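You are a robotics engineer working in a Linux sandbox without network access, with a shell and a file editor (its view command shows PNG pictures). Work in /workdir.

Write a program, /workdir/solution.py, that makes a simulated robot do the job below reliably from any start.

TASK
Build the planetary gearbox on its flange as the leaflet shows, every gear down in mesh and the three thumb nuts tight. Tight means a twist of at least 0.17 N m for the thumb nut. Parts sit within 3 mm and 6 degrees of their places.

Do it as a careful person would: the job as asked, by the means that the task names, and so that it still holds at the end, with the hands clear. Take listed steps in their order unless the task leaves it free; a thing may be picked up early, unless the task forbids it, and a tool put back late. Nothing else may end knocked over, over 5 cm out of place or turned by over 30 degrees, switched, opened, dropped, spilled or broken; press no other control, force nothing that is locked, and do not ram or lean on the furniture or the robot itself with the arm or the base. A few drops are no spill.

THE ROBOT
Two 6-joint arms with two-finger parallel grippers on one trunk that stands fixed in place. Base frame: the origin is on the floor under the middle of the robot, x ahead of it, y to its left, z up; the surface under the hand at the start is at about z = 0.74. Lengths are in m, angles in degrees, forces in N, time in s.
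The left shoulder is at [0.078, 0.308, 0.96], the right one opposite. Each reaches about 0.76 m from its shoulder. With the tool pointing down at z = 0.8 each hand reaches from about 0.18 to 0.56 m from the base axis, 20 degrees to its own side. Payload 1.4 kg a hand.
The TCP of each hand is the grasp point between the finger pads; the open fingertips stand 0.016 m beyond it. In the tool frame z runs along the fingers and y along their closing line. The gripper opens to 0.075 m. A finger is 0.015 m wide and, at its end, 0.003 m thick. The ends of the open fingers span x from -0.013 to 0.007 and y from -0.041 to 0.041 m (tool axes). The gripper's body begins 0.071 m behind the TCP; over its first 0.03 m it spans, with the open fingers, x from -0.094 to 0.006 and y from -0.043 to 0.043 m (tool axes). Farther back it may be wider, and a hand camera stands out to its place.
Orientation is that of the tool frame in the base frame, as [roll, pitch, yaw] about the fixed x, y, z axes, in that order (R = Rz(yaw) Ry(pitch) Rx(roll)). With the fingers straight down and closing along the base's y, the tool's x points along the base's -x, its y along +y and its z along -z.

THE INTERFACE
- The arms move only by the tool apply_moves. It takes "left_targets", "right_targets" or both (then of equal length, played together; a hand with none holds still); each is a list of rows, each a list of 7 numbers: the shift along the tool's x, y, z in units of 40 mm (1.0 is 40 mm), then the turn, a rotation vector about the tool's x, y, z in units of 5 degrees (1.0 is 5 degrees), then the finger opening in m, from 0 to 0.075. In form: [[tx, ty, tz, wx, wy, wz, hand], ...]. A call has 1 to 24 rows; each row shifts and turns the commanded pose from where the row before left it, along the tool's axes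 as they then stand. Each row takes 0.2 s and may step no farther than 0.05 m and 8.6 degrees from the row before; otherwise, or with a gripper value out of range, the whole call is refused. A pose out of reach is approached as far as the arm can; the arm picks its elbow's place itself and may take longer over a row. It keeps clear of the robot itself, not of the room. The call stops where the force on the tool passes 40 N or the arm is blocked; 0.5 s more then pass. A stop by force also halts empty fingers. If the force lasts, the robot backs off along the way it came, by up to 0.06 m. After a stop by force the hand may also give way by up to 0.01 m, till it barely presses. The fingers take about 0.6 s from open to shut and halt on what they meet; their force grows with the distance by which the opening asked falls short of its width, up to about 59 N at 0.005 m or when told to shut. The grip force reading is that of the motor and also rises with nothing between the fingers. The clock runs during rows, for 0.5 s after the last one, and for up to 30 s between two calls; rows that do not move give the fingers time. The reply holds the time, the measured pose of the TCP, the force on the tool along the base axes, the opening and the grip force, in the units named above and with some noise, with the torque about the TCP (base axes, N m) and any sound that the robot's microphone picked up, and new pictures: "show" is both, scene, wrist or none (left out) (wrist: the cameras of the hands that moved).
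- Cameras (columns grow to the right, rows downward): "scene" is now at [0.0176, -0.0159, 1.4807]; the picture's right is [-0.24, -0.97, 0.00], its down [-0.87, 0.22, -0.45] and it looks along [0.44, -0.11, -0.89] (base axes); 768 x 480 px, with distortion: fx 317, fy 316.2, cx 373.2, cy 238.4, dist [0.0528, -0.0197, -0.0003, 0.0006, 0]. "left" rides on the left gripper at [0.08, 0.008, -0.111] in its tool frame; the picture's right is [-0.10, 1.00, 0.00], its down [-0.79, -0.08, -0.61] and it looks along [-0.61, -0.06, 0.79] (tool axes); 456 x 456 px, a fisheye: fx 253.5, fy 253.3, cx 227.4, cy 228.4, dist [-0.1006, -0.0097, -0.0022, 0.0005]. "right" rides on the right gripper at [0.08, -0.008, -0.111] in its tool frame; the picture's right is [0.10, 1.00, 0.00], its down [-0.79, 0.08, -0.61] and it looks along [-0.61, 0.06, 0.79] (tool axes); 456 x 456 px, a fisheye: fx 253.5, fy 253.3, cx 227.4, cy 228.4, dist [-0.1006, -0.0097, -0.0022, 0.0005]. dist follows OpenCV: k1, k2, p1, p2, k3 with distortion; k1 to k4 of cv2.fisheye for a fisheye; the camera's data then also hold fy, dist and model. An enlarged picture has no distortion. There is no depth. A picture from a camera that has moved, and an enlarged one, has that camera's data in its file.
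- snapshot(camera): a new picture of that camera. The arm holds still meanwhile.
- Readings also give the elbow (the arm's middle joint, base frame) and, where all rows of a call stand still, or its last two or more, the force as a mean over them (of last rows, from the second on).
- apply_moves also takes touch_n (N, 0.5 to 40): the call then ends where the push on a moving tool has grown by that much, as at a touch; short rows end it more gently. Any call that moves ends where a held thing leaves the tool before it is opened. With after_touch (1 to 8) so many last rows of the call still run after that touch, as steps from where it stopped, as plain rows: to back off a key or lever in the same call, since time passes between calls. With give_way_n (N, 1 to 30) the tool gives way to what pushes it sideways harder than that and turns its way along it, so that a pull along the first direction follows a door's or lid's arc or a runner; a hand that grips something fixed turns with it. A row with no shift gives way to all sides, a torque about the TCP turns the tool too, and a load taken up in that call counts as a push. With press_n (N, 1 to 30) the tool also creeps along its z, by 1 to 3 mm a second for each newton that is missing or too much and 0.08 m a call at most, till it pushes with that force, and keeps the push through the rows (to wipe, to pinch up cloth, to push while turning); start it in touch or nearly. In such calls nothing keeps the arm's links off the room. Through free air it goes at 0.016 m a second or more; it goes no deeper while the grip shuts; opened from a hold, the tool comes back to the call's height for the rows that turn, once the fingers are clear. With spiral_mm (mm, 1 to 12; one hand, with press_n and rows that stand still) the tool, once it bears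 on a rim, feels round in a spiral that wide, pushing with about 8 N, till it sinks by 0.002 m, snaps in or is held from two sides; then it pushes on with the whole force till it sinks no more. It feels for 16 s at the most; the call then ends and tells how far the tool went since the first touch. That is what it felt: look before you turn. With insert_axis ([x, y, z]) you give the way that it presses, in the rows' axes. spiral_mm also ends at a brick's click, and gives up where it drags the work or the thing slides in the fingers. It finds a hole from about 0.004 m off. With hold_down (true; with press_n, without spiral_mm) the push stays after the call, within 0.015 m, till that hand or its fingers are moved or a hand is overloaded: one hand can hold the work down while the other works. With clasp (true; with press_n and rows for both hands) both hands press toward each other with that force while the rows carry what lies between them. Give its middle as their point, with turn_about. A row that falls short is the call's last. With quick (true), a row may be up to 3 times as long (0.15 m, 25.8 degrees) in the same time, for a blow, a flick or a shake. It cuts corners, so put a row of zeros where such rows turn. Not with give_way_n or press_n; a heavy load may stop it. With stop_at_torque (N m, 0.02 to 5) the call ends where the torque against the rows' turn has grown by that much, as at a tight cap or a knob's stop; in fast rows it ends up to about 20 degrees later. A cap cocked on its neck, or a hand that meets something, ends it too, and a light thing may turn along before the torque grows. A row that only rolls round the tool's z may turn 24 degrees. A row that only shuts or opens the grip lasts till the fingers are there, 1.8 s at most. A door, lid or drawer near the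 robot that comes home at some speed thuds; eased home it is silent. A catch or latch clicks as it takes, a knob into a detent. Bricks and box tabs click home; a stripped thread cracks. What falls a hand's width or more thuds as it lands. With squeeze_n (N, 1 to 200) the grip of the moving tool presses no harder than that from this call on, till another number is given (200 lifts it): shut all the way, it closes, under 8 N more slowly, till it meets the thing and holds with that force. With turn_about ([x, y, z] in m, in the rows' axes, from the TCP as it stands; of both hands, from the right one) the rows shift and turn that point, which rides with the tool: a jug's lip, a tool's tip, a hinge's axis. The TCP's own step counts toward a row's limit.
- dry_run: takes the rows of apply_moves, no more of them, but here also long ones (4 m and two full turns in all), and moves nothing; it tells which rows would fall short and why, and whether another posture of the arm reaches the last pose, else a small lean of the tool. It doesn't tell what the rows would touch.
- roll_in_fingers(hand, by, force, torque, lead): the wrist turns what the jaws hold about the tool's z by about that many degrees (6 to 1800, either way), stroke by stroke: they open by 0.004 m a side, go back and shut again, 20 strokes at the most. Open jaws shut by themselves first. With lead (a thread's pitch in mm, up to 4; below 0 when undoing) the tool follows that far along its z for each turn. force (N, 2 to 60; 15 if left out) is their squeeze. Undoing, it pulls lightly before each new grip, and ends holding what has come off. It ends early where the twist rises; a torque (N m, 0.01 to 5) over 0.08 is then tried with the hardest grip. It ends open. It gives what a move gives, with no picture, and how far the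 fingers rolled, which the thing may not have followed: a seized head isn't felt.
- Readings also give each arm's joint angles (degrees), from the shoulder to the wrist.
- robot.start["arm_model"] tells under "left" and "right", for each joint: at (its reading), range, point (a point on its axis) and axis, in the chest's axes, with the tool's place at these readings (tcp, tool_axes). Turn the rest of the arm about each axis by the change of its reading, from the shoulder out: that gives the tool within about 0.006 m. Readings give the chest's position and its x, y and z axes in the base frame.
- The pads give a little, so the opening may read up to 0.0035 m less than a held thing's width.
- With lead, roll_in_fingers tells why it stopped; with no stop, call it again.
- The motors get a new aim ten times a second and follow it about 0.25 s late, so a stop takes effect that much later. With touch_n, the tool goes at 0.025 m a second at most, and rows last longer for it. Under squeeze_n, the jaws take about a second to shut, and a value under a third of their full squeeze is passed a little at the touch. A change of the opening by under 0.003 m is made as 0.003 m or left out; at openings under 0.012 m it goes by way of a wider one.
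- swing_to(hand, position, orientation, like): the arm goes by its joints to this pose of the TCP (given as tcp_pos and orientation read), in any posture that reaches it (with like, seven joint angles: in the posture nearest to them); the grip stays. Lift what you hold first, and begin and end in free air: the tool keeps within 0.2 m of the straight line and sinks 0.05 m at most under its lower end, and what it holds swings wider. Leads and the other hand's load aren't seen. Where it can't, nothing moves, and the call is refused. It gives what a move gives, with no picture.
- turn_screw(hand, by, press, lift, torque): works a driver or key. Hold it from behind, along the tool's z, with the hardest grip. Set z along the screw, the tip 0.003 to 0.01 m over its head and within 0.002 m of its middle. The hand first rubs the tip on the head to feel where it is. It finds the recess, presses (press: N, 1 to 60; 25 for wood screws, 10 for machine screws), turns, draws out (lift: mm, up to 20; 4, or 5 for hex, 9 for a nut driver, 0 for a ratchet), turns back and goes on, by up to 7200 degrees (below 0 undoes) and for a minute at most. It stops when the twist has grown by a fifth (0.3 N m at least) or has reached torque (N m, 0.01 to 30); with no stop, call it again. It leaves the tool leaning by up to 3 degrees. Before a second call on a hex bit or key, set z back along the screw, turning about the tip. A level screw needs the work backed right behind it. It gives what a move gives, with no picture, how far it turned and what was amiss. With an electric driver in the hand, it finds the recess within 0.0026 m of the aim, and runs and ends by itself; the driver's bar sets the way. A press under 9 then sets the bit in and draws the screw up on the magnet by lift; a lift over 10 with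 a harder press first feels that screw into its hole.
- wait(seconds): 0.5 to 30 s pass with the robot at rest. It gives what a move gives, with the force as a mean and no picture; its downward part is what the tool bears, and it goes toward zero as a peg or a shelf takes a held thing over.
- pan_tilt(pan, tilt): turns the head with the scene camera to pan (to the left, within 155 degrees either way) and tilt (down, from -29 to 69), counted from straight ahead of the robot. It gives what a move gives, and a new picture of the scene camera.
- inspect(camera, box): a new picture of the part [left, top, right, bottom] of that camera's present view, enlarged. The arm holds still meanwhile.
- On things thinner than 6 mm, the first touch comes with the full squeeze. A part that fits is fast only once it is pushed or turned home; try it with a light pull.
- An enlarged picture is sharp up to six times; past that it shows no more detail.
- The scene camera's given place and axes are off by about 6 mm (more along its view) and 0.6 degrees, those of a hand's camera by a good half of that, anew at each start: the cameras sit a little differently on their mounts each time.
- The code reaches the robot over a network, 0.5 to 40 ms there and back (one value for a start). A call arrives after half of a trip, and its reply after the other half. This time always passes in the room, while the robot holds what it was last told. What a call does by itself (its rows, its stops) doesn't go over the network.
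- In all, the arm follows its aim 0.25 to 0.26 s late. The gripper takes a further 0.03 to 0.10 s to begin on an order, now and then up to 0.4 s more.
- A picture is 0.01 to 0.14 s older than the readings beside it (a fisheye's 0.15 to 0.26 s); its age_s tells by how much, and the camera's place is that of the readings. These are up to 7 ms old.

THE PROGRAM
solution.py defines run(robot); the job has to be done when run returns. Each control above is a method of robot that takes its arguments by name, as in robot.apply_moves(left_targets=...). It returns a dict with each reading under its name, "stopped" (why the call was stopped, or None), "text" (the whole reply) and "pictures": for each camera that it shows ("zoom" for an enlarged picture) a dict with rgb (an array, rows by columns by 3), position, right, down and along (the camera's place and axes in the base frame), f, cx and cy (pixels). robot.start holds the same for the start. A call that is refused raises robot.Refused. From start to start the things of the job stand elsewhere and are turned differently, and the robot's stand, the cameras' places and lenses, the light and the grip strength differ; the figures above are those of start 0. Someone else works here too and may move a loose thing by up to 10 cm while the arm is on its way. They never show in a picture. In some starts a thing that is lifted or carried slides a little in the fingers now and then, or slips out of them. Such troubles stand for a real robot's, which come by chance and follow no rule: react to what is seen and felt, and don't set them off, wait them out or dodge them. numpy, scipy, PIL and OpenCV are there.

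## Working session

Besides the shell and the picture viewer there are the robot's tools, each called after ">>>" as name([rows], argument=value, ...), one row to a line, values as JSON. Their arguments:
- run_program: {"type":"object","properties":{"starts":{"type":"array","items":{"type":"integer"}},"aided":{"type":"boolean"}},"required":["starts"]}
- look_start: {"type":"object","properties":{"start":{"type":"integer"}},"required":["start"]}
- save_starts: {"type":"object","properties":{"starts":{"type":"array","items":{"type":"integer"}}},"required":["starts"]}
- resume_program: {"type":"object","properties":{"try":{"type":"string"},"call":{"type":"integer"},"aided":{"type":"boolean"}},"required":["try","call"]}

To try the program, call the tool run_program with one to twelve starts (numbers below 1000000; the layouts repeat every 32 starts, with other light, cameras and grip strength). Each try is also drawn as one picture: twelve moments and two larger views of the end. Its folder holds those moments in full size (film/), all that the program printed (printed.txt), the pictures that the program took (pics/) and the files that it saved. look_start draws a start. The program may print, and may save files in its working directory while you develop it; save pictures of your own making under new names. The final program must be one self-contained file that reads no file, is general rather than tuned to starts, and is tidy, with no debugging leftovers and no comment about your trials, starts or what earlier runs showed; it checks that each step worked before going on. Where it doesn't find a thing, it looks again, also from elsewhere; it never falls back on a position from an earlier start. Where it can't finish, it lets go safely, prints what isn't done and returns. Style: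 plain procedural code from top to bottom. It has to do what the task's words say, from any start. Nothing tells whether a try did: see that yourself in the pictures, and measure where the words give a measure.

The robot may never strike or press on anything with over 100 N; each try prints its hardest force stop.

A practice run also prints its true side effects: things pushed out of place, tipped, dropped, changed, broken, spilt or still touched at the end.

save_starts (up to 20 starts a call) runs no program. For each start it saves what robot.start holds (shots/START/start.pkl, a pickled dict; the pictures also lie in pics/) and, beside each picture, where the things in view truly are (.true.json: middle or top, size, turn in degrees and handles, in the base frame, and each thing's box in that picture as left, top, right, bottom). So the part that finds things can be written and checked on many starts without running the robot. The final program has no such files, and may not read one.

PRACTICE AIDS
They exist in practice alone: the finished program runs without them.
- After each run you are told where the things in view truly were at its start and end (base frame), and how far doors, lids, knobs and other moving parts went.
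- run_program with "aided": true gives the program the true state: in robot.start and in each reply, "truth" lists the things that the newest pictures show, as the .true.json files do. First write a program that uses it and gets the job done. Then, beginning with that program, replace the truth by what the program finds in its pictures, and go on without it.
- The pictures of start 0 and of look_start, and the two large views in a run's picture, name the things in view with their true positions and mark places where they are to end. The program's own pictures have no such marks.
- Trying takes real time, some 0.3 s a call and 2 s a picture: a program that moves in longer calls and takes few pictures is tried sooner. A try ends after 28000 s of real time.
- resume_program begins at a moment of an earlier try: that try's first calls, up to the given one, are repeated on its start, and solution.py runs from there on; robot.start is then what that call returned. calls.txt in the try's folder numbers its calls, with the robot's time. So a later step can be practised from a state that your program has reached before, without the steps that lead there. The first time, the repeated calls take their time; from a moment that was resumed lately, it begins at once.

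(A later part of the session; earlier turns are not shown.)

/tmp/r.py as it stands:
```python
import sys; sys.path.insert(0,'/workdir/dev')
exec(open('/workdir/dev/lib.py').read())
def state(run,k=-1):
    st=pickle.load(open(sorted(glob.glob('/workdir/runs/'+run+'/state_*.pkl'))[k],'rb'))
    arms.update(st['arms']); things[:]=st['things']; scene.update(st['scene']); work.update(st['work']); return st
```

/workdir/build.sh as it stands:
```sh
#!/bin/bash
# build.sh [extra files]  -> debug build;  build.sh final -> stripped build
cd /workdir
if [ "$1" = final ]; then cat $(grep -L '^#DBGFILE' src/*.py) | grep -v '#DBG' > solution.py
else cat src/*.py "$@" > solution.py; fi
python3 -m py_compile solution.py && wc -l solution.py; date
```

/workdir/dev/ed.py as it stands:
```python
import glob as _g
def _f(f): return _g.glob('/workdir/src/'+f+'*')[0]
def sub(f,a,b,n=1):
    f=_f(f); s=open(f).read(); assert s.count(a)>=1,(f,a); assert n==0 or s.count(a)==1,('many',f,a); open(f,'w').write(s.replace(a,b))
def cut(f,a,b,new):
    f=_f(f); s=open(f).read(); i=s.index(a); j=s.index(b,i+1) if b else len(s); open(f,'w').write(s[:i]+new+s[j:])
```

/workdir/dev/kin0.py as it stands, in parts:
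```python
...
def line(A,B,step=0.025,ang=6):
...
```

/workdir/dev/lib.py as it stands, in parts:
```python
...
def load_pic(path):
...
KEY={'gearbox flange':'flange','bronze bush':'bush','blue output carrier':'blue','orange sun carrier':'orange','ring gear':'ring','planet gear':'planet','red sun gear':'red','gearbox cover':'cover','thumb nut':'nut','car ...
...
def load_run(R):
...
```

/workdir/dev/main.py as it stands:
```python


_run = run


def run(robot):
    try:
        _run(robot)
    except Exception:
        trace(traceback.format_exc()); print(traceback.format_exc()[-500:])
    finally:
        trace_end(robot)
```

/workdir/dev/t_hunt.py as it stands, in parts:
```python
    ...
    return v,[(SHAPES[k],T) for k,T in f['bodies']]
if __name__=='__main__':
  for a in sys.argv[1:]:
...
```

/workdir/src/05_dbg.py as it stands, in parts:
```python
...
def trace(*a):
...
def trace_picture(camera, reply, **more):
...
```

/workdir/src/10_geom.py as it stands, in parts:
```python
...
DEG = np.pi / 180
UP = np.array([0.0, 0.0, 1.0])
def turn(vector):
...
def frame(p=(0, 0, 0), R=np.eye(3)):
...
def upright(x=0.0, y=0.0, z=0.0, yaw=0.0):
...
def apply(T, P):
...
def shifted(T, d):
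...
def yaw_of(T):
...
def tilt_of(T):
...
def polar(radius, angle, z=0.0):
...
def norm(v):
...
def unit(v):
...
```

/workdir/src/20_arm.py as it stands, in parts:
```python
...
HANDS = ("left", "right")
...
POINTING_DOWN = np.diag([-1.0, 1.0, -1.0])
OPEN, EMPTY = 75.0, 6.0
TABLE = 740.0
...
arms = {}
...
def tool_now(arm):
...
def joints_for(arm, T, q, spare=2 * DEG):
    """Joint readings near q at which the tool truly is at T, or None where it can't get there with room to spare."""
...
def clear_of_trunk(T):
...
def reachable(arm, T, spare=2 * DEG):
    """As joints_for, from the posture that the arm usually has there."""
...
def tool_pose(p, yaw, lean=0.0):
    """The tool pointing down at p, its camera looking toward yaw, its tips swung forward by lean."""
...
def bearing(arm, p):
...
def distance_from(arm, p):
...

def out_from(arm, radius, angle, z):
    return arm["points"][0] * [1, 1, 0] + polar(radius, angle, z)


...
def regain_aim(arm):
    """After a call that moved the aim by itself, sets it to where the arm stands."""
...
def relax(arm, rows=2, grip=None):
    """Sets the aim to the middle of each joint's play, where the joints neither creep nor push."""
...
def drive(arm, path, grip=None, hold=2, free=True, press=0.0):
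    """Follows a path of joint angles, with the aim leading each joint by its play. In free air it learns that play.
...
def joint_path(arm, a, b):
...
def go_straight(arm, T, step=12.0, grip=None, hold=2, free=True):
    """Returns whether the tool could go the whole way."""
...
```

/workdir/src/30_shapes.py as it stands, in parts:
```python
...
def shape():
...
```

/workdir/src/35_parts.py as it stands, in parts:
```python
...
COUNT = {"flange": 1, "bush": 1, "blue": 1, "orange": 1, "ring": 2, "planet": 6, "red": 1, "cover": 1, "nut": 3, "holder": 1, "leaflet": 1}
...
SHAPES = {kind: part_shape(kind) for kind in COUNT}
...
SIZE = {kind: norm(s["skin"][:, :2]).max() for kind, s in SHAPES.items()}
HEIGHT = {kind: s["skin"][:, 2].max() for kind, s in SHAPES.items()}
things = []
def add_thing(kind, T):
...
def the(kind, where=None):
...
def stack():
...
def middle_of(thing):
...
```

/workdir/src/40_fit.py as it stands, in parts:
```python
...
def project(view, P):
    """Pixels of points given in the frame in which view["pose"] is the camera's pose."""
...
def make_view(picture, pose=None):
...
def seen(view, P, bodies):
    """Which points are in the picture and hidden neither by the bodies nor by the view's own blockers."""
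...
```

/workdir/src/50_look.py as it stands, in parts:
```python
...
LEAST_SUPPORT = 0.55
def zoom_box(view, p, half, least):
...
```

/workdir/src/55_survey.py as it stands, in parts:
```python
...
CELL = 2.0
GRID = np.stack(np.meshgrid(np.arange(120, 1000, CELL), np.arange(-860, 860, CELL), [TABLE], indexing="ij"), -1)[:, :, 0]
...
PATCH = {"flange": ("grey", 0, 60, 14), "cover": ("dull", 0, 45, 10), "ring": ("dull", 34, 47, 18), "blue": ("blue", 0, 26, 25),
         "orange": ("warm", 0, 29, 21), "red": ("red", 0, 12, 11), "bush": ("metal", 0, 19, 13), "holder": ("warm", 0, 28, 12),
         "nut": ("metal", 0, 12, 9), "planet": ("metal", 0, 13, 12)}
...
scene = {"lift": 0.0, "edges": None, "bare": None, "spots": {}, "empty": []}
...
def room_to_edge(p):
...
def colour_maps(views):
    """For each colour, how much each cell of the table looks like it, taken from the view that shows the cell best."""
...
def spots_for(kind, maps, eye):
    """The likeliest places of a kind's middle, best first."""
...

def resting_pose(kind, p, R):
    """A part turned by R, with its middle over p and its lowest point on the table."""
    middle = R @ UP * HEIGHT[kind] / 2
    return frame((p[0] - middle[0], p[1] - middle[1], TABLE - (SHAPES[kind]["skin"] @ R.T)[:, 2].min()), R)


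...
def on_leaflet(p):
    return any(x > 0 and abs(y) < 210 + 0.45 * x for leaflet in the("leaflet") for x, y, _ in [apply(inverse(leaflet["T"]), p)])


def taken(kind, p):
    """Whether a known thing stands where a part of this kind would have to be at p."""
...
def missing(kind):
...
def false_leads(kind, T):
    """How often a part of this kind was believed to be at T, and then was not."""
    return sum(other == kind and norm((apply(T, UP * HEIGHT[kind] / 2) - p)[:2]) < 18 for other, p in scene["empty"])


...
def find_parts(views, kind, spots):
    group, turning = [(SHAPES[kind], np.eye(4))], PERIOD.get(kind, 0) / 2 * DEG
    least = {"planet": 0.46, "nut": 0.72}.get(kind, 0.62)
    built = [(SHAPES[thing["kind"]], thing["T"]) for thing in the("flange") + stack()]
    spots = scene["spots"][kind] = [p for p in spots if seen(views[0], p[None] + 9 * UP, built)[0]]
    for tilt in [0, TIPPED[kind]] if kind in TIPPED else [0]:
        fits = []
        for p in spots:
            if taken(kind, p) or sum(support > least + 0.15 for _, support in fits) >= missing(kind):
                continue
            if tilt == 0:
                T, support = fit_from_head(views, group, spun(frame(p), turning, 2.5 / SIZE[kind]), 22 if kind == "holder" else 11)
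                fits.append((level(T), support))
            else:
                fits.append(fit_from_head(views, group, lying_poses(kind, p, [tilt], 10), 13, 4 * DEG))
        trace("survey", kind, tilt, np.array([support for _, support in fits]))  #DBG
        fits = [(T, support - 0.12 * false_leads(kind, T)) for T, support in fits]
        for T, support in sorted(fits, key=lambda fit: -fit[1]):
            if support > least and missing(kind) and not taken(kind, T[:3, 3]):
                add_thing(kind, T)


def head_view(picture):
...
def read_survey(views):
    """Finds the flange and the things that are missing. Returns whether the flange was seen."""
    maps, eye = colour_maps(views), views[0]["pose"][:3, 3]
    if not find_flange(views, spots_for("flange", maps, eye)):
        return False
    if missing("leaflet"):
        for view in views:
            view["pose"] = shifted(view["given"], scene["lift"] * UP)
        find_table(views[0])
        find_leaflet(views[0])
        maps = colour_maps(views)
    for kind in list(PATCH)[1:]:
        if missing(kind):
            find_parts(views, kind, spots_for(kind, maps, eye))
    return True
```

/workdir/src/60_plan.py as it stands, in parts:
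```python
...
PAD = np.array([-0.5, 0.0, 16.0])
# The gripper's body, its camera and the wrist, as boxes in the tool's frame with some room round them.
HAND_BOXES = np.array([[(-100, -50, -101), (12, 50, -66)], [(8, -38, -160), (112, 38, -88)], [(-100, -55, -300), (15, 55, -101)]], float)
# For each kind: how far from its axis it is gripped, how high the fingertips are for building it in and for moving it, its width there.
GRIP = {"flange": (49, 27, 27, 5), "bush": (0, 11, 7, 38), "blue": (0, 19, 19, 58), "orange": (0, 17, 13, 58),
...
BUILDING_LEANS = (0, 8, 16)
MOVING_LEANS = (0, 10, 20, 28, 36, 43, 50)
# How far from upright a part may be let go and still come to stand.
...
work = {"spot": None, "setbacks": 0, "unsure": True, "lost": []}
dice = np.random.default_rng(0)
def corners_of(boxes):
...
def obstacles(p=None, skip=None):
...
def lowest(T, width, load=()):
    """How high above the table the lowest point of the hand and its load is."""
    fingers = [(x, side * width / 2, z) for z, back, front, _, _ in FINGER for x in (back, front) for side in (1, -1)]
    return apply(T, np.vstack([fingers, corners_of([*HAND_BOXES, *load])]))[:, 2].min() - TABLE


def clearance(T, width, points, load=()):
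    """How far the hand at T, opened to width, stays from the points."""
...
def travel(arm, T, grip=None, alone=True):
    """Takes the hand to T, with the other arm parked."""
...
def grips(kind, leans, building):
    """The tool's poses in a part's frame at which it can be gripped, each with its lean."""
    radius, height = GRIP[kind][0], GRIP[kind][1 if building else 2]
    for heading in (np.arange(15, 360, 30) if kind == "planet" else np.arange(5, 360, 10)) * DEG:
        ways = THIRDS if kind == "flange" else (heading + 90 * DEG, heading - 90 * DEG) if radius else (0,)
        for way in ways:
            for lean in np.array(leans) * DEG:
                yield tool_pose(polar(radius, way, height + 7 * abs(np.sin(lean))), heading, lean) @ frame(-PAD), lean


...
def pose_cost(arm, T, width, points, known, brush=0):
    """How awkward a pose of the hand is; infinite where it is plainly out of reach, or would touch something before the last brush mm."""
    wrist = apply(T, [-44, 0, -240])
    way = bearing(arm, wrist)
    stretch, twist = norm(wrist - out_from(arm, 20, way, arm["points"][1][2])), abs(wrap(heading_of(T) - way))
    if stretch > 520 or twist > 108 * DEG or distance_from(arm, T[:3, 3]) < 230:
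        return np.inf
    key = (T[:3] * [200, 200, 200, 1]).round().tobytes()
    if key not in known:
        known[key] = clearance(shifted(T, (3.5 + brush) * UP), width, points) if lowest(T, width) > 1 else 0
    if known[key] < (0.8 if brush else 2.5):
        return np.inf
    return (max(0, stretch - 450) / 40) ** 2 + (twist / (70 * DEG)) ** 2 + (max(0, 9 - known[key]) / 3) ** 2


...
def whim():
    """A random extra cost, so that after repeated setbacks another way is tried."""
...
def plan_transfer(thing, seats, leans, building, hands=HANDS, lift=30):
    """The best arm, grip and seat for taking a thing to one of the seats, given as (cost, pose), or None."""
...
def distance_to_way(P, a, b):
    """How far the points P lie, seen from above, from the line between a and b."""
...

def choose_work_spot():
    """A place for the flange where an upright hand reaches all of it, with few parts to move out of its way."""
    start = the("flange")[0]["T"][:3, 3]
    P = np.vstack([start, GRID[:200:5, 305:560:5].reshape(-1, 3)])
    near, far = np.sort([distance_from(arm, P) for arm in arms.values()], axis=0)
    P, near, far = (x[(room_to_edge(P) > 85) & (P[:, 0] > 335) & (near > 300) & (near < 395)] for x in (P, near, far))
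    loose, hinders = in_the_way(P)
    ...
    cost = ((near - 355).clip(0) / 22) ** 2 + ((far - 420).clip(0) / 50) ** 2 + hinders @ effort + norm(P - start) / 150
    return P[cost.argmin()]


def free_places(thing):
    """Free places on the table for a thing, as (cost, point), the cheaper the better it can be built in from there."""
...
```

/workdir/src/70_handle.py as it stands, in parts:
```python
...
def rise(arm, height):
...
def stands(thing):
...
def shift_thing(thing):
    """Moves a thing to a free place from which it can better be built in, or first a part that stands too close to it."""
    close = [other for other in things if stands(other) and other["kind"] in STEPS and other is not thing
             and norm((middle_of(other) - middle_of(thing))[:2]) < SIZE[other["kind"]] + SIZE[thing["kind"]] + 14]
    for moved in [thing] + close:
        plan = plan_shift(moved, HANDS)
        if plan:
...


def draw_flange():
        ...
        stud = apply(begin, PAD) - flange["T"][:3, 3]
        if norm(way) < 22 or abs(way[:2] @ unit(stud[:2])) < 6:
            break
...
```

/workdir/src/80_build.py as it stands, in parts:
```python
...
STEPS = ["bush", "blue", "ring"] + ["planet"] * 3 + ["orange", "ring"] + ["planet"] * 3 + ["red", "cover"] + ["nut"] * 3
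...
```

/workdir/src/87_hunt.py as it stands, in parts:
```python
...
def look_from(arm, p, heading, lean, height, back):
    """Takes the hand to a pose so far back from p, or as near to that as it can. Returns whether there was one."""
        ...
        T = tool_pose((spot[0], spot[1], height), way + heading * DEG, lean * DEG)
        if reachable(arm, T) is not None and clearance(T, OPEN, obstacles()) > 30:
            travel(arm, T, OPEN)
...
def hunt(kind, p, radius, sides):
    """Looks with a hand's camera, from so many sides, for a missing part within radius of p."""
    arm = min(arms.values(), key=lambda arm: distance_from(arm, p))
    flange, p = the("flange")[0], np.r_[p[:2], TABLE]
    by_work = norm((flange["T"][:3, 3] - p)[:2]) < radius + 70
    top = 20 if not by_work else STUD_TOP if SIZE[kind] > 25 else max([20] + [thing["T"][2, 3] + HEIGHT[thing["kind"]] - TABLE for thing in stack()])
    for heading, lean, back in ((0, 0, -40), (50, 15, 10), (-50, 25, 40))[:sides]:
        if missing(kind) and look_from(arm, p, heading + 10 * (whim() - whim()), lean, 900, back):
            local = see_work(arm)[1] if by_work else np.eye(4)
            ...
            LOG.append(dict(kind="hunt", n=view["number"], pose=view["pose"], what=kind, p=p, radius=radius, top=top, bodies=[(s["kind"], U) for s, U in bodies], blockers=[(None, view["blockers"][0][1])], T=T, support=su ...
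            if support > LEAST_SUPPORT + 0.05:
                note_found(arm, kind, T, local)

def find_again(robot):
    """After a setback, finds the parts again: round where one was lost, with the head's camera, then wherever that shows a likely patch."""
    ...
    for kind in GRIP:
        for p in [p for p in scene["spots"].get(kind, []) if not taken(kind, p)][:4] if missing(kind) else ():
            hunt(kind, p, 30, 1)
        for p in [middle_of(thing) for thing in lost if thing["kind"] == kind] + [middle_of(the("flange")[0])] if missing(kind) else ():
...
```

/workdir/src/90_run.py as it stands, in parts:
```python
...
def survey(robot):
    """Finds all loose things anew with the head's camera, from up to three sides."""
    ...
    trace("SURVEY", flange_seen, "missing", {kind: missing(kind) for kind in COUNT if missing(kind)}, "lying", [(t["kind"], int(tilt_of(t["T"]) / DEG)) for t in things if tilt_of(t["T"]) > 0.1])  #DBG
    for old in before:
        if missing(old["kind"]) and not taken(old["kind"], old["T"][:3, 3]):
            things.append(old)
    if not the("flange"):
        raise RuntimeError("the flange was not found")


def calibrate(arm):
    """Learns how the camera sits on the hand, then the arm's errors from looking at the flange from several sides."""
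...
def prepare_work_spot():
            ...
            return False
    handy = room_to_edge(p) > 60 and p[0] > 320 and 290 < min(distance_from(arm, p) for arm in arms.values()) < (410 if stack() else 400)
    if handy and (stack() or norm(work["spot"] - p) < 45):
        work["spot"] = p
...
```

```bash
cd /workdir && cat > /tmp/a.py <<'E'
exec(open('/tmp/r.py').read())
far={}
for R in sorted(glob.glob('/workdir/runs/02[38]_start*')):
    s=int(R.split('start')[1]); d=load_run(R); state(os.path.basename(R),0)
    tr=[(KEY.get(t['name']),np.array(t['centre'])*1000) for t in d['start']['truth']]
    offs=[]
    for t in things:
        if t['kind'] in('nut','planet','bush'):
            c=[c for k,c in tr if k==t['kind'] and norm((c-t['T'][:3,3])[:2])<30]
            if c: offs.append((t['T'][:3,3]-c[0])[:2])
    off=np.median(offs,0)
    print(s,off.round(),sorted([(int(min(norm(t['T'][:2,3]-off-(60,y)) for y in(300,-300))),t['kind'],(t['T'][:2,3]-off).astype(int).tolist()) for t in things if t['kind'] in STEPS])[-2:])
E
python3 /tmp/a.py
cat > dev/camtest.py <<'E'


def do_next_piece(robot):
    find_again(robot) if False else survey(robot)
    arm = arms["right"]
    calibrate(arm)
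    for name, T in (("a", frame((400, -150, 1000), turn((0, 0, 0.3)) @ turn((0, -80 * DEG, 0)) @ turn((0, 0, 85 * DEG)) @ POINTING_DOWN)), ("b", frame((450, -150, 1000), turn((0, 0, 0.3)) @ turn((0, -60 * DEG, 0)) @ turn((0, 0, -85 * DEG)) @ POINTING_DOWN))):
        for d in range(0, 200, 20):
            U = shifted(T, [d, 0, 0])
            q = joints_for(arm, U, np.array([0.3, 0.5, 1.6, 0, 1.57, 1.4 * (1 if name == "a" else -1) * -1])) 
            q = q if q is not None else joints_for(arm, U, np.array([0.3, 0.5, 1.6, 0, 1.57, 1.4 * (1 if name == "a" else -1)]))
            if q is not None and clear_of_trunk(U):
                break
        trace(name, d, q)
        if q is None:
            continue
        regain_aim(arm)
        drive(arm, joint_path(arm, arm["now"], q), 30)
        relax(arm)
        reply = robot.pan_tilt(pan=-10, tilt=52)
        trace_picture("scene", reply)
        view = head_view(reply["pictures"]["scene"])
        reply = robot.inspect(camera="scene", box=zoom_box(view, apply(tool_now(arm), [20, 0, -80]), 120, 40))
        trace_picture("scene", reply)
    P = GRID[::5, ::5].reshape(-1, 3)
    P = P[(abs(distance_from(arm, P) - 680) < 8) & (room_to_edge(P) > 30) & (P[:, 1] < -200)]
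    pts = obstacles()
    p = max(P, key=lambda p: distance_to_way(pts, p, p - polar(170, bearing(arm, p))).min())
    trace("at", p)
    for lean in (44, 52, 58, 64, 70):
        T = tool_pose(p - polar(25 * (lean < 50), bearing(arm, p)), bearing(arm, p), lean * DEG) @ frame(-PAD)
        U = shifted(T, (12 + max(0, 10 - lowest(T, 30))) * UP)
        travel(arm, U, 30)
        for k in range(30):
            U = shifted(U, -4 * UP)
            go_straight(arm, U, 4, free=False)
            trace("lean", lean, "aim", float(apply(U, PAD)[2] - TABLE), "pad", float(apply(tool_now(arm), PAD)[2] - TABLE), "cam", float(apply(tool_now(arm), [80, 0, -111])[2] - TABLE), "tilt", tilt_of(tool_now(arm) @ frame(R=POINTING_DOWN)) / DEG, arm["force"], arm["moment"])
            if apply(U, PAD)[2] - TABLE < -10 or tool_now(arm)[2, 3] - U[2, 3] > 12:
                break
        trace_picture("right", robot.snapshot(camera="right"))
        rise(arm, 60)
    raise KeyError("done")
E
./build.sh dev/camtest.py dev/main.py
```

```text
0 [ -0. -14.] [(553, 'planet', [602, 411]), (589, 'planet', [634, 165])]
1 [ -4. -17.] [(606, 'ring', [638, -119]), (609, 'blue', [655, 170])]
10 [-1.  2.] [(622, 'planet', [679, 243]), (627, 'nut', [686, -339])]
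11 [-11.  -9.] [(555, 'planet', [578, -497]), (579, 'planet', [574, -34])]
2 [1. 2.] [(512, 'ring', [546, -140]), (595, 'planet', [648, -202])]
3 [-2. -2.] [(510, 'planet', [565, -227]), (616, 'nut', [621, -44])]
4 [-7. -2.] [(587, 'planet', [616, 111]), (591, 'nut', [649, -256])]
5 [-3. 10.] [(554, 'nut', [603, -189]), (559, 'planet', [577, -88])]
6 [-7. -2.] [(510, 'blue', [557, 416]), (552, 'planet', [608, -361])]
7 [-3. -3.] [(554, 'nut', [613, -309]), (597, 'blue', [616, 80])]
8 [4. 2.] [(546, 'nut', [596, -197]), (568, 'planet', [618, 407])]
9 [3. 9.] [(605, 'ring', [646, 151]), (656, 'planet', [715, 329])]
12 [-10.  -3.] [(585, 'planet', [595, 63]), (603, 'nut', [594, -18])]
13 [ 8. -3.] [(661, 'planet', [688, 93]), (687, 'planet', [736, -422])]
130 [-1.  3.] [(512, 'ring', [547, -140]), (594, 'planet', [646, -202])]
137 [7. 3.] [(605, 'ring', [646, 151]), (652, 'planet', [712, 328])]
14 [5. 1.] [(451, 'planet', [490, -435]), (467, 'planet', [523, 361])]
15 [1. 6.] [(530, 'nut', [589, -335]), (627, 'ring', [687, -311])]
16 [-7. -0.] [(605, 'red', [591, 9]), (642, 'nut', [690, -174])]
17 [ 8. -7.] [(653, 'nut', [662, -45]), (673, 'planet', [731, -249])]
18 [ 2. -4.] [(562, 'nut', [620, -346]), (612, 'nut', [626, -532])]
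19 [2. 9.] [(534, 'planet', [593, -273]), (632, 'nut', [668, -125])]
20 [ 5. -2.] [(482, 'nut', [541, -268]), (582, 'planet', [641, -339])]
21 [ 7. -9.] [(644, 'planet', [703, 348]), (661, 'nut', [706, -159])]
2587 solution.py
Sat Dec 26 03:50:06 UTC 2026
```

>>> run_program(starts=[3], aided=true)

```text
start 3: the program ran to its end; ended at 243 s after 158 calls; force stops 0; side effects: none; picture: runs/029_start3/film.png
truly, at the start (base frame, m): gearbox flange middle [0.465, 0.041, 0.791], turned 86.0 degrees; bronze bush middle [0.551, 0.349, 0.749], turned -115.0 degrees; blue output carrier middle [0.399, 0.176, 0.763], turned 135.0 degrees; orange sun carrier middle [0.389, -0.371, 0.76], turned -57.0 degrees; ring gear middle [0.558, 0.239, 0.753], turned -72.0 degrees; planet gear middle [0.323, 0.32, 0.749], turned 19.0 degrees; planet gear middle [0.451, 0.491, 0.749], turned -170.0 degrees; planet gear middle [0.3, 0.37, 0.749], turned 83.0 degrees; ring gear middle [0.464, -0.143, 0.753], turned 96.0 degrees; planet gear middle [0.422, -0.24, 0.749], turned -58.0 degrees; planet gear middle [0.368, -0.11, 0.749], turned -172.0 degrees; planet gear middle [0.565, -0.227, 0.749], turned 113.0 degrees; red sun gear middle [0.289, 0.189, 0.764], turned 1.0 degrees; gearbox cover middle [0.309, 0.058, 0.753], turned -74.0 degrees; thumb nut middle [0.622, -0.045, 0.746], turned 171.0 degrees; thumb nut middle [0.299, -0.135, 0.746], turned -57.0 degrees
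truly, at the end (base frame, m): gearbox flange middle [0.465, 0.041, 0.791], turned 86.0 degrees; bronze bush middle [0.551, 0.349, 0.749], turned -115.0 degrees; blue output carrier middle [0.399, 0.176, 0.763], turned 135.0 degrees; orange sun carrier middle [0.389, -0.371, 0.76], turned -57.0 degrees; ring gear middle [0.558, 0.239, 0.753], turned -72.0 degrees; planet gear middle [0.323, 0.32, 0.749], turned 19.0 degrees; planet gear middle [0.451, 0.491, 0.749], turned -170.0 degrees; planet gear middle [0.3, 0.37, 0.749], turned 83.0 degrees; ring gear middle [0.464, -0.143, 0.753], turned 96.0 degrees; planet gear middle [0.422, -0.24, 0.749], turned -58.0 degrees; planet gear middle [0.368, -0.11, 0.749], turned -172.0 degrees; planet gear middle [0.565, -0.227, 0.749], turned 113.0 degrees; red sun gear middle [0.289, 0.189, 0.764], turned 1.0 degrees; gearbox cover middle [0.309, 0.058, 0.753], turned -74.0 degrees; thumb nut middle [0.622, -0.045, 0.746], turned 171.0 degrees; thumb nut middle [0.299, -0.135, 0.746], turned -57.0 degrees
Traceback (most recent call last):
  File "solution.py", line 2583, in run
    _run(robot)
    ~~~~^^^^^^^
  File "solution.py", line 2519, in run
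    do_next_piece(robot)
    ~~~~~~~~~~~~~^^^^^^^
  File "solution.py", line 2575, in do_next_piece
    raise KeyError("done")
KeyError: 'done'
```

```bash
cd /workdir && grep -E " (a|b|at) |lean" runs/029_start3/log.txt | cut -c1-150 | awk '/lean/{n[$4]++; last[$4]=last2[$4]"\n"last1[$4]"\n"$0; last2[$4]=last1[$4]; last1[$4]=$0; next} {print} END{for(k in last) print last[k]}'; ls runs/029_start3/pics | grep png | tail -12; python3 - <<'E'
exec(open('/tmp/r.py').read())
d=load_run('029_start3')
ims=[]
for e in d['pics']:
    if e['camera']=='scene' and e['n']>10 and 'zoom' in e['file']:
        v=make_view(load_pic(e['file'])); v['pose']=shifted(v['given'],[0,0,0]); T=e['tool']['right']
        im=cv2.resize(cv2.imread(e['file']+'.png'),None,fx=1.2,fy=1.2)
        for lo,hi in HAND_BOXES[:2]:
            c=corners_of([(lo,hi)]); px=project(v,apply(T,c))*1.2
            for i in range(8):
                for j in (1,2,4):
                    if not i&j: cv2.line(im,tuple(px[i].astype(int).tolist()),tuple(px[i|j].astype(int).tolist()),(0,255,0),1)
        for P in ([80,-8,-111],[0,15,16],[0,-15,16]): cv2.circle(im,tuple((project(v,apply(T,P))*1.2).astype(int).tolist()),4,(0,0,255),-1)
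        ims.append(im)
if ims: cv2.imwrite('/tmp/p.png',np.vstack(ims))
print(len(ims))
E
```

```text
  60.8 p15  a 0 [ 0.68 -0.17  2.75 -0.8   1.95 -1.4 ]
  67.2 p17  b 0 [ 0.24 -0.12  2.34 -0.1   1.52  1.47]
  77.3 p19  at [ 740. -400.  740.]
  98.3 p19  lean 44 aim -5.14 pad 1.62 cam 37.21 tilt 43.94 [-10.57   1.5    4.44] [0.03 0.08 0.02]
 100.3 p19  lean 44 aim -9.14 pad 1.65 cam 37.27 tilt 43.93 [-6.35  0.77  5.2 ] [-0.03  0.17 -0.02]
 102.4 p19  lean 44 aim -13.14 pad 1.42 cam 37.00 tilt 43.95 [-15.47   2.2    6.64] [-0.03  0.12  0.  ]
 133.4 p20  lean 52 aim -5.38 pad 1.96 cam 15.98 tilt 52.28 [-11.63   1.45   4.99] [ 0.01  0.13 -0.01]
 135.4 p20  lean 52 aim -9.38 pad 1.72 cam 13.97 tilt 52.96 [-16.72   2.86   5.47] [ 0.01  0.08 -0.02]
 137.5 p20  lean 52 aim -13.38 pad 2.07 cam 14.11 tilt 53.04 [-4.75  0.39  6.55] [-0.02  0.15 -0.02]
 168.1 p21  lean 58 aim 6.29 pad 12.58 cam 10.66 tilt 58.36 [-13.56   1.99   5.13] [0.1  0.26 0.02]
 170.0 p21  lean 58 aim 2.29 pad 12.96 cam 10.79 tilt 58.46 [ 1.52 -0.59  6.46] [0.2  1.18 0.02]
 172.2 p21  lean 58 aim -1.71 pad 12.73 cam 10.73 tilt 58.39 [-3.27  0.55  7.89] [0.19 1.24 0.  ]
 202.5 p22  lean 64 aim 25.52 pad 29.32 cam 12.63 tilt 64.00 [-11.47   1.85   4.97] [ 0.03  0.23 -0.02]
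 204.2 p22  lean 64 aim 21.52 pad 30.12 cam 12.66 tilt 64.30 [-10.98   1.69   5.74] [ 0.06  0.42 -0.01]
 206.4 p22  lean 64 aim 17.52 pad 31.50 cam 12.73 tilt 64.80 [-12.07   1.79   7.45] [0.1  0.73 0.  ]
 235.4 p23  lean 70 aim 40.15 pad 47.74 cam 14.48 tilt 70.41 [-10.82   1.38   6.12] [0.06 0.39 0.  ]
 237.3 p23  lean 70 aim 36.15 pad 48.26 cam 14.67 tilt 70.54 [-10.83   1.84   7.47] [0.11 0.75 0.01]
 239.7 p23  lean 70 aim 32.15 pad 49.44 cam 14.75 tilt 70.97 [-12.42   1.87   8.78] [0.13 0.96 0.04]
046_zoom.png
051_zoom.png
055_zoom.png
061_scene.png
062_zoom.png
068_scene.png
069_zoom.png
087_right.png
113_right.png
139_right.png
163_right.png
187_right.png
2
```

View /tmp/p.png

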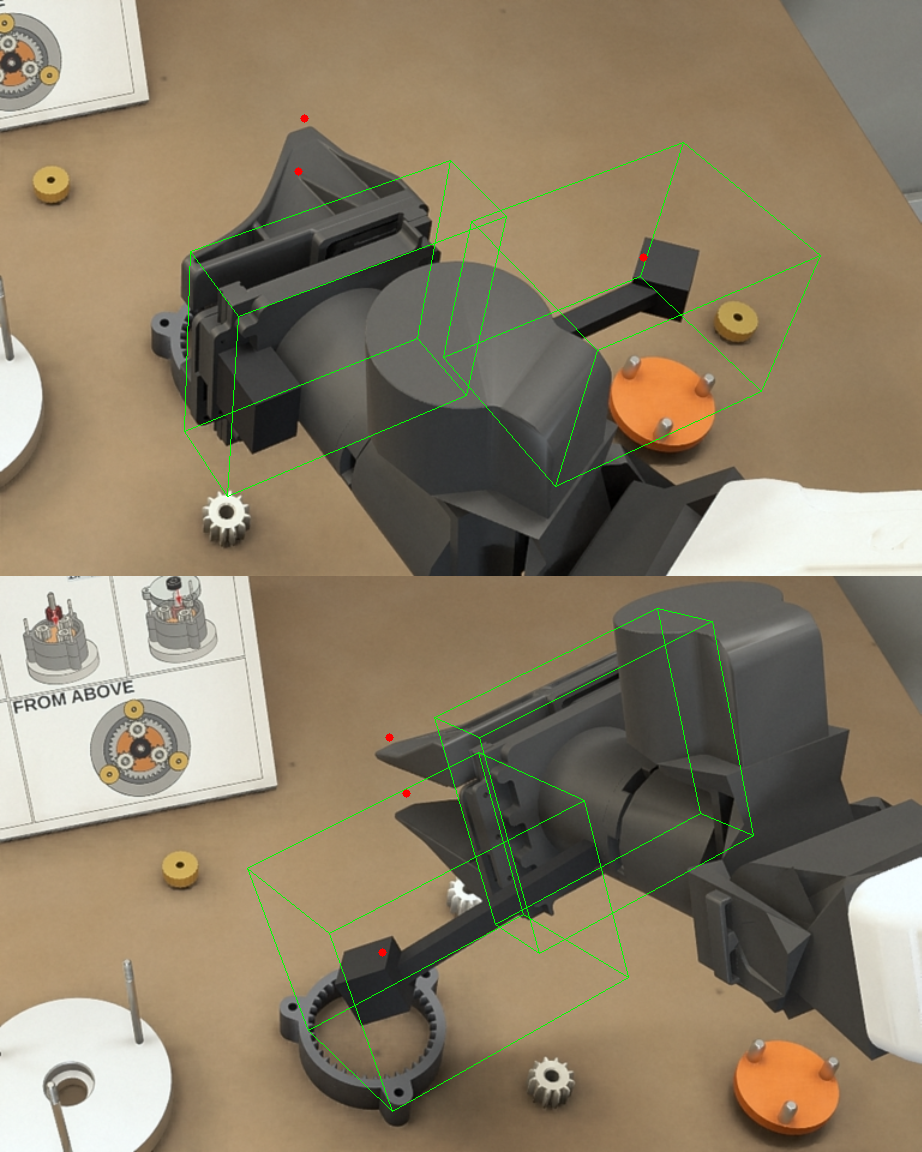

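```bash
cd /workdir && cat dev/t_survey2.py; cat > /tmp/a.py <<'E'
exec(open('/tmp/r.py').read())
good,bad={}, {}
for R in sorted(glob.glob('/workdir/runs/02[5678]_start*')):
    d=load_run(R); P={p['n']:p for p in d['pics']}
    for f in d['log']:
        if f.get('kind')=='hunt' and f['T'] is not None and f['support']>0.58:
            k=f['what']; m=apply(f['T'],UP*HEIGHT[k]/2)
            tr=[t for t in P[f['n']]['truth'] if KEY.get(t['name'])==k and norm(np.array(t['centre'][:2])*1000-m[:2])<27 and abs(t['centre'][2]*1000-m[2])<14]
            (good if tr else bad).setdefault(k,[]).append('%d%s'%(f['support']*100,'' if tilt_of(f['T'])<.15 else 'L'))
for k in good: print(k,'true',' '.join(sorted(good[k]))); print('   false',' '.join(sorted(bad.get(k,[]))))
E
python3 /tmp/a.py
```

```text
import sys; sys.path.insert(0,'/workdir/dev')
exec(open('/workdir/dev/lib.py').read())
for R in sys.argv[1:]:
  for D in sorted(glob.glob('/workdir/runs/'+R+'*')):
    if not os.path.exists(D+'/log.pkl'): continue
    d=load_run(D); things.clear(); TXT.clear(); scene.update(lift=0.,edges=None,spots={},empty=[]); t0=time.time()
    views=[make_view(load_pic(e['file'])) for e in d['pics'][:7]]
    for v in views: v['number']=0
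    find_table(views[0]); ok=read_survey(views); err=[]
    for t in d['pics'][0]['truth'] or []:
        k=KEY[t['name']]; c=np.array(t['centre'])*1000
        if the(k): err.append(min((middle_of(x)[:2]-c[:2] for x in the(k)),key=norm))
    err=np.array(err or [[0,0]])
    print(D[14:],'' if ok else 'NOFLANGE',{k:missing(k) for k in COUNT if missing(k)},'spread %.0f'%norm(err-err.mean(0)).max(),' '.join(' '.join(l.split()[3:]) for l in TXT if ' nut ' in l or ' planet ' in l).replace('0.','.'),flush=True)
cover true 69 71 72 73 73 73 74 74 76 77 78 78 78 78 81 83
   false 58L 60L
bush true 62L 67L 71L 72L 73L 74 74L 75 76L 77 77 77L 78L 82 83L 84 84 84 84 84 85 85 85 86 86L 87L 87L 88 88 88 88 88 88 90 90 91 91 92
   false 58L 59L 60L 61L 62L 64L 65L 66L 68L 70L 78L
blue true 58L 59L 60L 61L 62L 62L 63L 65L 65L 65L 65L 65L 66 66L 66L 67 68L 68L 69 69L 70 70L 70L 72 74L 74L 75 75L 77L 78L 78L 79 80 80 80L 82 82 83 83 83 85 85L 85L 86 86L 87 87L 91L
   false 58L 62L 66L 67
planet true 58 58 58 58 58 58 58L 58L 59 59 59 59 59L 60 61 62 62 63 63 63 63 64 64 64 66 66 66 67 67 68 68L 69 69 70 70L 71 71 72 72L 73 74 74 74 75 78 79L 80L
   false 58L 58L 58L 59L 60 60L 60L 67L 68L 71L 71L 71L 89L 89L
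orange true 66L 67L 69L 75 77L 80 80 81 83 83 83
   false 60L 62L 62L 63L 66L 70L 76L
red true 65L 66L 69L 71 71L 76 76L 77L 78 82 85 87 87 89 92
   false 64L
ring true 66 66 67 70 75 76 77 83 84 86 87 89L 91 91
   false 58L 59L 60L 61L 66L 70L 74L
nut true 66 75L 75L 80L 81L 92L 94 95 95L 96 96 98 99L
   false 58L 58L 58L 58L 58L 59 59L 59L 60L 60L 62L 62L 63 63L 63L 63L 63L 63L 64 64L 65L 65L 65L 65L 65L 66L 66L 67 67L 68L 70L 70L 70L 71L 72L 72L 73L 76L 79L 81 85 87 89 90 91 93
```

```bash
cd /workdir && cat > /tmp/a.py <<'E'
exec(open('/tmp/r.py').read())
def survey_at(run,n):
    d=load_run(run); P={p['n']:p for p in d['pics']}
    views=[head_view(load_pic(P[k]['file'])) for k in range(n,n+7)]
    for v in views: v['number']=0
    return d,P[n]['truth'],views
if __name__=='__main__':
  state('028_start21',-3)
  d,tr,views=survey_at('028_start21',82)
  maps=colour_maps(views); eye=views[0]['pose'][:3,3]
  im=np.dstack([maps['grey'],maps['warm'],np.maximum(maps['red'],maps['blue'])])*255
  im=cv2.resize(im.astype(np.uint8),None,fx=2,fy=2,interpolation=0)
  for i,p in enumerate(spots_for('bush',maps,eye)):
    cv2.putText(im,str(i)+'t'*taken('bush',p),(int((p[1]+860)),int(p[0]-120)),0,.5,(255,255,255),1)
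  cv2.imwrite('/tmp/p.png',im[100:750,200:1500])
  print(the('leaflet')[0]['T'][:3,3],scene['spots']['bush'])
E
python3 /tmp/a.py
```

```text
[766.75  96.36 740.  ] [array([701.86, 335.81, 740.  ]), array([ 617.36, -322.52,  740.  ]), array([495.52, 361.36, 740.  ]), array([497.49, 418.35, 740.  ]), array([ 519.1 , -279.29,  740.  ]), array([ 391.37, -540.66,  740.  ]), array([ 703.83, -169.24,  740.  ]), array([ 493.56, -499.39,  740.  ]), array([466.04, 235.59, 740.  ]), array([ 495.52, -338.24,  740.  ]), array([601.64, 194.32, 740.  ]), array([676.32, 180.56, 740.  ]), array([739.2 , -98.49, 740.  ]), array([ 525.  , -576.03,  740.  ]), array([ 473.9 , -519.04,  740.  ])]
```

View /tmp/p.png

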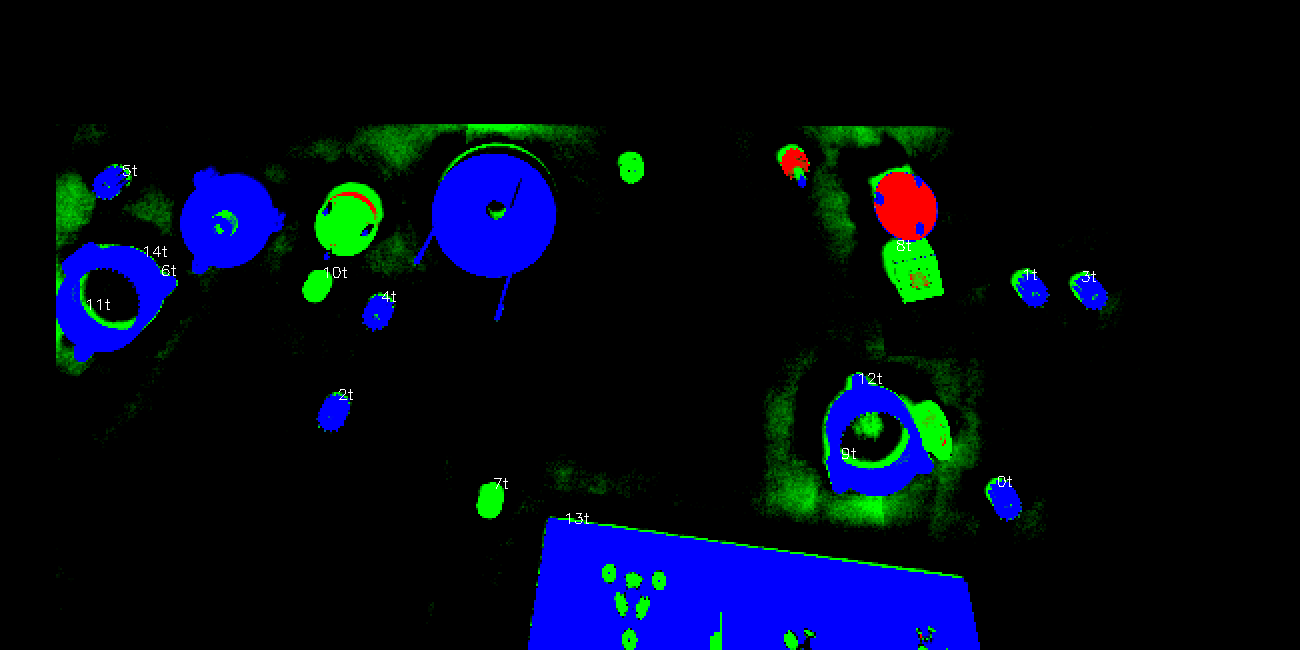

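```bash
cd /workdir && sed -n 1,126p src/30_shapes.py | grep -n "def finished" -A22; python3 - <<'E'
exec(open('/tmp/r.py').read())
print({k:len(s['skin']) for k,s in SHAPES.items()})
E
```

```text
37:def finished(s):
38-    """Joins the edges up, and spreads points over the bulk's walls for keeping clear of it."""
39-    skin = [[x, y, 0] + polar(radius, a, z) for x, y, radius, low, high in s["bulk"]
40-            for a in np.linspace(0, 2 * np.pi, max(6, int(radius * 1.5)) if radius else 1, endpoint=False)
41-            for z in np.linspace(low, high, int(np.ceil((high - low) / 6)) + 1)]
42-    return dict(s, points=np.vstack(s["points"]), tangents=np.vstack(s["tangents"]), skin=np.array(skin))
43-
44-
45-def outline(s, eye):
46-    """Points and tangents of a shape's edges, with the outlines of its round walls as seen from eye."""
47-    points, tangents = [s["points"]], [s["tangents"]]
48-    for x, y, radius, low, high in s["walls"]:
49-        away = np.hypot(eye[0] - x, eye[1] - y)
50-        if away > radius * 1.05:
51-            z = np.arange(low + 0.6, high - 0.4, 1.0 if high - low < 35 else 2.0)
52-            for side in (-1, 1):
53-                a = np.arctan2(eye[1] - y, eye[0] - x) + side * np.arccos(radius / away)
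54-                points.append(np.outer(z, UP) + [x, y, 0] + polar(radius, a))
55-                tangents.append(np.tile(UP, (len(z), 1)))
56-    return np.vstack(points), np.vstack(tangents)
57-
58-
59-def within_radius(P, D, x, y, radius):
{'flange': 756, 'bush': 147, 'blue': 292, 'orange': 317, 'ring': 981, 'planet': 80, 'red': 134, 'cover': 465, 'nut': 73, 'holder': 468, 'leaflet': 950}
```

```bash
cd /workdir && cat > /tmp/e.py <<'E'
exec(open('/workdir/dev/ed.py').read())
# B: reach
cut('60',"# The gripper's body, its camera","# For each kind: how far",'''# The gripper's body, the wrist and the camera on its stalk, as boxes in the tool's frame with some room round them.
HAND_BOXES = np.array([[(-100, -50, -101), (12, 50, -66)], [(-100, -55, -300), (15, 55, -101)],
                       [(8, -28, -148), (97, 28, -96)], [(80, -28, -148), (110, 28, -111)]], float)
CAMERA_CORNERS = [(x, y, z) for x, z in ((90, -103), (103.5, -121), (85, -137)) for y in (-22, 22)]
''')
sub('60',"MOVING_LEANS = (0, 10, 20, 28, 36, 43, 50)","MOVING_LEANS = (0, 10, 20, 28, 36, 42, 47, 51, 54)")
sub('60',"np.vstack([fingers, corners_of([*HAND_BOXES, *load])])","np.vstack([fingers, CAMERA_CORNERS, corners_of([*HAND_BOXES[:2], *load])])")
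sub('60',"yield tool_pose(polar(radius, way, height + 7 * abs(np.sin(lean))), heading, lean) @ frame(-PAD), lean",
 "tip = polar(radius, way, height + 7 * abs(np.sin(lean))) + polar(5 * np.sin(lean) ** 2, heading)\n                yield tool_pose(tip, heading, lean) @ frame(-PAD), lean")
sub('60',"stretch > 520 or","stretch > 545 or")
sub('70','''    close = [other for other in things if stands(other) and other["kind"] in STEPS and other is not thing
             and norm((middle_of(other) - middle_of(thing))[:2]) < SIZE[other["kind"]] + SIZE[thing["kind"]] + 14]
''','''    p = middle_of(thing)
    arm = nearest_arm(p)
    under_camera = p - polar(150 * (distance_from(arm, p) > 600), bearing(arm, p))
    close = [other for other in things if stands(other) and other["kind"] in STEPS and other is not thing
             and distance_to_way(middle_of(other), p, under_camera) < SIZE[other["kind"]] + SIZE[thing["kind"]] + 16]
''')
sub('70',"or first a part that stands too close to it.","or first a part that keeps the hand from it.")
sub('20','''def out_from(''','''def nearest_arm(p):
    return min(arms.values(), key=lambda arm: distance_from(arm, p))


def out_from(''')
sub('87',"    arm = min(arms.values(), key=lambda arm: distance_from(arm, p))\n","    arm = nearest_arm(p)\n")
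# A: drawing the flange
sub('60','''def choose_work_spot():''','''def handy(p, spare=0):
    """Whether the gearbox can be built with its flange at p."""
    return room_to_edge(p) > 60 + spare and p[0] > 320 + spare and 290 + spare < distance_from(nearest_arm(p), p) < (410 if stack() else 400) - spare


def choose_work_spot():''')
sub('60',"(near < 395)] for x","(near < 388)] for x")
sub('60',"    return P[cost.argmin()]","    return P[(cost + whim() / 2 * dice.random(len(P))).argmin()]")
sub('90','''    handy = room_to_edge(p) > 60 and p[0] > 320 and 290 < min(distance_from(arm, p) for arm in arms.values()) < (410 if stack() else 400)
    if handy and (''','''    if handy(p) and (''')
sub('70',"if norm(way) < 22 or abs(way[:2] @ unit(stud[:2])) < 6:","if (norm(way) < 22 and handy(flange[\"T\"][:3, 3], 5)) or abs(way[:2] @ unit(stud[:2])) < 4:")
# C: keep what the hands measured
sub('90','''    for old in before:
        if missing(old["kind"]) and not taken(old["kind"], old["T"][:3, 3]):
            things.append(old)
''','''    for old in before:
        same = [thing for thing in the(old["kind"]) if stands(thing) and norm((thing["T"] - old["T"])[:2, 3]) < 14]
        if same:
            same[0].update(old, T=upright(*old["T"][:3, 3], yaw_of(same[0]["T"])))
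        elif missing(old["kind"]) and not taken(old["kind"], old["T"][:3, 3]):
            things.append(old)
''')
# D: strays
sub('55','''    spots = scene["spots"][kind] = [p''','''    spots = [p''')
sub('55','''def resting_pose(''','''def left_open(eye):
    """Which cells of the table are not hidden from eye by the known things."""
    cells = np.ones(GRID.shape[:2], np.uint8)
    for thing in things:
        P = SHAPES[thing["kind"]]["skin"]
        P = apply(thing["T"], P[P[:, 2] < 25] if thing["kind"] == "flange" else P) - eye
        hull = cv2.convexHull(((eye + P * (TABLE - eye[2]) / P[:, 2:] - GRID[0, 0])[:, 1::-1] / CELL).astype(np.int32))
        cv2.fillConvexPoly(cells, hull, 0)
        cv2.polylines(cells, [hull], True, 0, 14 if thing["kind"] == "leaflet" else 4)
    return cells


def resting_pose(''')
sub('55','''            find_parts(views, kind, spots_for(kind, maps, eye))
''','''            find_parts(views, kind, spots_for(kind, maps, eye))
    unexplained = {colour: cells * left_open(eye) for colour, cells in maps.items()}
    scene["spots"] = {kind: spots_for(kind, unexplained, eye) for kind in COUNT if kind in PATCH and missing(kind)}
''')
sub('55','''"""Finds the flange and the things that are missing. Returns whether the flange was seen."""''','''"""Finds the flange and the things that are missing, and notes where the rest may lie. Returns whether the flange was seen."""''')
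sub('55',"any(x > 0 and abs(y)","any(x > -6 and abs(y)")
sub('55','''    return sum(other == kind and norm((apply(T, UP * HEIGHT[kind] / 2) - p)[:2]) < 18 for other, p in scene["empty"])''','''    return min(2, sum(other == kind and norm((apply(T, UP * HEIGHT[kind] / 2) - p)[:2]) < 18 for other, p in scene["empty"]))''')
sub('87','''for p in [p for p in scene["spots"].get(kind, []) if not taken(kind, p)][:4] if missing(kind) else ():
            hunt(kind, p, 30, 1)''','''for p in scene["spots"].get(kind, [])[:4]:
            hunt(kind, p, 30, 1 + (work["setbacks"] > 1))''')
# E: views
sub('87','''        if reachable(arm, T) is not None and clearance(T, OPEN, obstacles()) > 30:''','''        if reachable(arm, T, 2 * DEG) is not None and reachable(arm, T)[2] > 36 * DEG and clearance(T, OPEN, obstacles()) > 30:''')
sub('87','''        if missing(kind) and look_from(arm, p, heading + 10 * (whim() - whim()), lean, 900, back):''','''        if missing(kind) and look_from(arm, p, heading * (1 - far / 2) + 10 * (whim() - whim()), max(lean, 40 * far), 900 - 45 * far * (not by_work), back):''')
sub('87','''    for heading, lean, back in ((0, 0, -40)''','''    far = np.clip((distance_from(arm, p) - 470) / 220, 0, 1)
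    # The first searches take only what is plain to see.
    enough = LEAST_SUPPORT + 0.05 + (0.14 if kind == "nut" else 0.06) * (work["setbacks"] < 3)
    for heading, lean, back in ((0, 0, -40)''')
sub('87',"            if support > LEAST_SUPPORT + 0.05:\n                note_found","            if support > enough:\n                note_found")
sub('87','''        if reachable(arm, T, 2 * DEG) is not None and reachable(arm, T)[2] > 36 * DEG and clearance(T, OPEN, obstacles()) > 30:''','''        q = reachable(arm, T)
        if q is not None and q[2] > 36 * DEG and clearance(T, OPEN, obstacles()) > 30:''')
E
python3 /tmp/e.py && ./build.sh dev/main.py && cat > /tmp/b.py <<'E'
exec(open('/tmp/a2.py').read().split("if __name__")[0])
state('028_start21',-3)
d,tr,views=survey_at('028_start21',82)
things[:]=[t for t in things if t['kind'] in('flange','leaflet')]
print(read_survey(views),scene['spots'])
# far reach
state('028_start13',12); arm=arms['right']
keep=[t for t in things if t['kind'] in ('flange','leaflet') or t['where']=='stack']
for kind in ('planet','nut','bush','ring','blue','orange','red','cover'):
  out=[]
  for r in (640,680,700,715,725,735,745):
    things[:]=keep; th=add_thing(kind,upright(*out_from(arm,r,-0.3,TABLE),0.1)); t=time.time()
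    seats = [(cost, upright(*p, yaw + yaw_of(th["T"]))) for cost, p in free_places(th) for yaw in np.arange(0, 360, 30) * DEG]
    p=plan_transfer(th, seats, MOVING_LEANS, False, HANDS)
    out.append('%d:%s(%.0fs)'%(r,p and '%d/%.0f'%(round(tilt_of(p[1] @ frame(R=POINTING_DOWN)) / DEG),lowest(th['T']@p[1],40)),time.time()-t))
  print(kind,*out)
E
git status 2>/dev/null | head -1; cat > /tmp/a2.py <<'E'
exec(open('/tmp/r.py').read())
def survey_at(run,n):
    d=load_run(run); P={p['n']:p for p in d['pics']}
    views=[head_view(load_pic(P[k]['file'])) for k in range(n,n+7)]
    for v in views: v['number']=0
    return d,P[n]['truth'],views
E
python3 /tmp/b.py; cp /tmp/r.py dev/r.py
```

```text
2580 solution.py
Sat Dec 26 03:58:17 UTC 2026
True {'bush': [array([629.41, 265.34, 740.  ]), array([651.03, 281.07, 740.  ]), array([ 419.1 , -577.86,  740.  ]), array([719.82, 206.38, 740.  ]), array([704.1 , 137.58, 740.  ]), array([ 358.17, -259.45,  740.  ]), array([348.34, 194.58, 740.  ]), array([715.89, 178.86, 740.  ]), array([ 344.41, -143.48,  740.  ]), array([425.  , 172.96, 740.  ]), array([348.34, 247.65, 740.  ]), array([ 344.41, -172.97,  740.  ]), array([ 421.07, -499.24,  740.  ]), array([ 460.38, -245.69,  740.  ]), array([625.48, 115.96, 740.  ])]}
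planet 640:47/4(0s) 680:54/4(0s) 700:54/4(0s) 715:54/4(0s) 725:None(0s) 735:None(0s) 745:None(0s)
nut 640:47/3(0s) 680:54/3(0s) 700:54/3(0s) 715:54/3(0s) 725:None(0s) 735:None(0s) 745:None(0s)
bush 640:47/7(0s) 680:54/7(0s) 700:54/7(0s) 715:54/7(0s) 725:None(0s) 735:None(0s) 745:None(0s)
ring 640:42/13(0s) 680:51/13(0s) 700:51/13(0s) 715:51/13(0s) 725:None(0s) 735:None(0s) 745:None(0s)
blue 640:47/19(0s) 680:54/19(0s) 700:54/19(0s) 715:54/19(0s) 725:None(0s) 735:None(0s) 745:None(0s)
orange 640:47/13(0s) 680:54/13(0s) 700:54/13(0s) 715:54/13(0s) 725:None(0s) 735:None(0s) 745:None(0s)
red 640:47/26(0s) 680:54/26(0s) 700:54/26(0s) 715:54/26(0s) 725:None(0s) 735:None(0s) 745:None(0s)
cover 640:47/16(0s) 680:54/16(0s) 700:54/16(0s) 715:54/16(0s) 725:None(0s) 735:None(0s) 745:None(0s)
```

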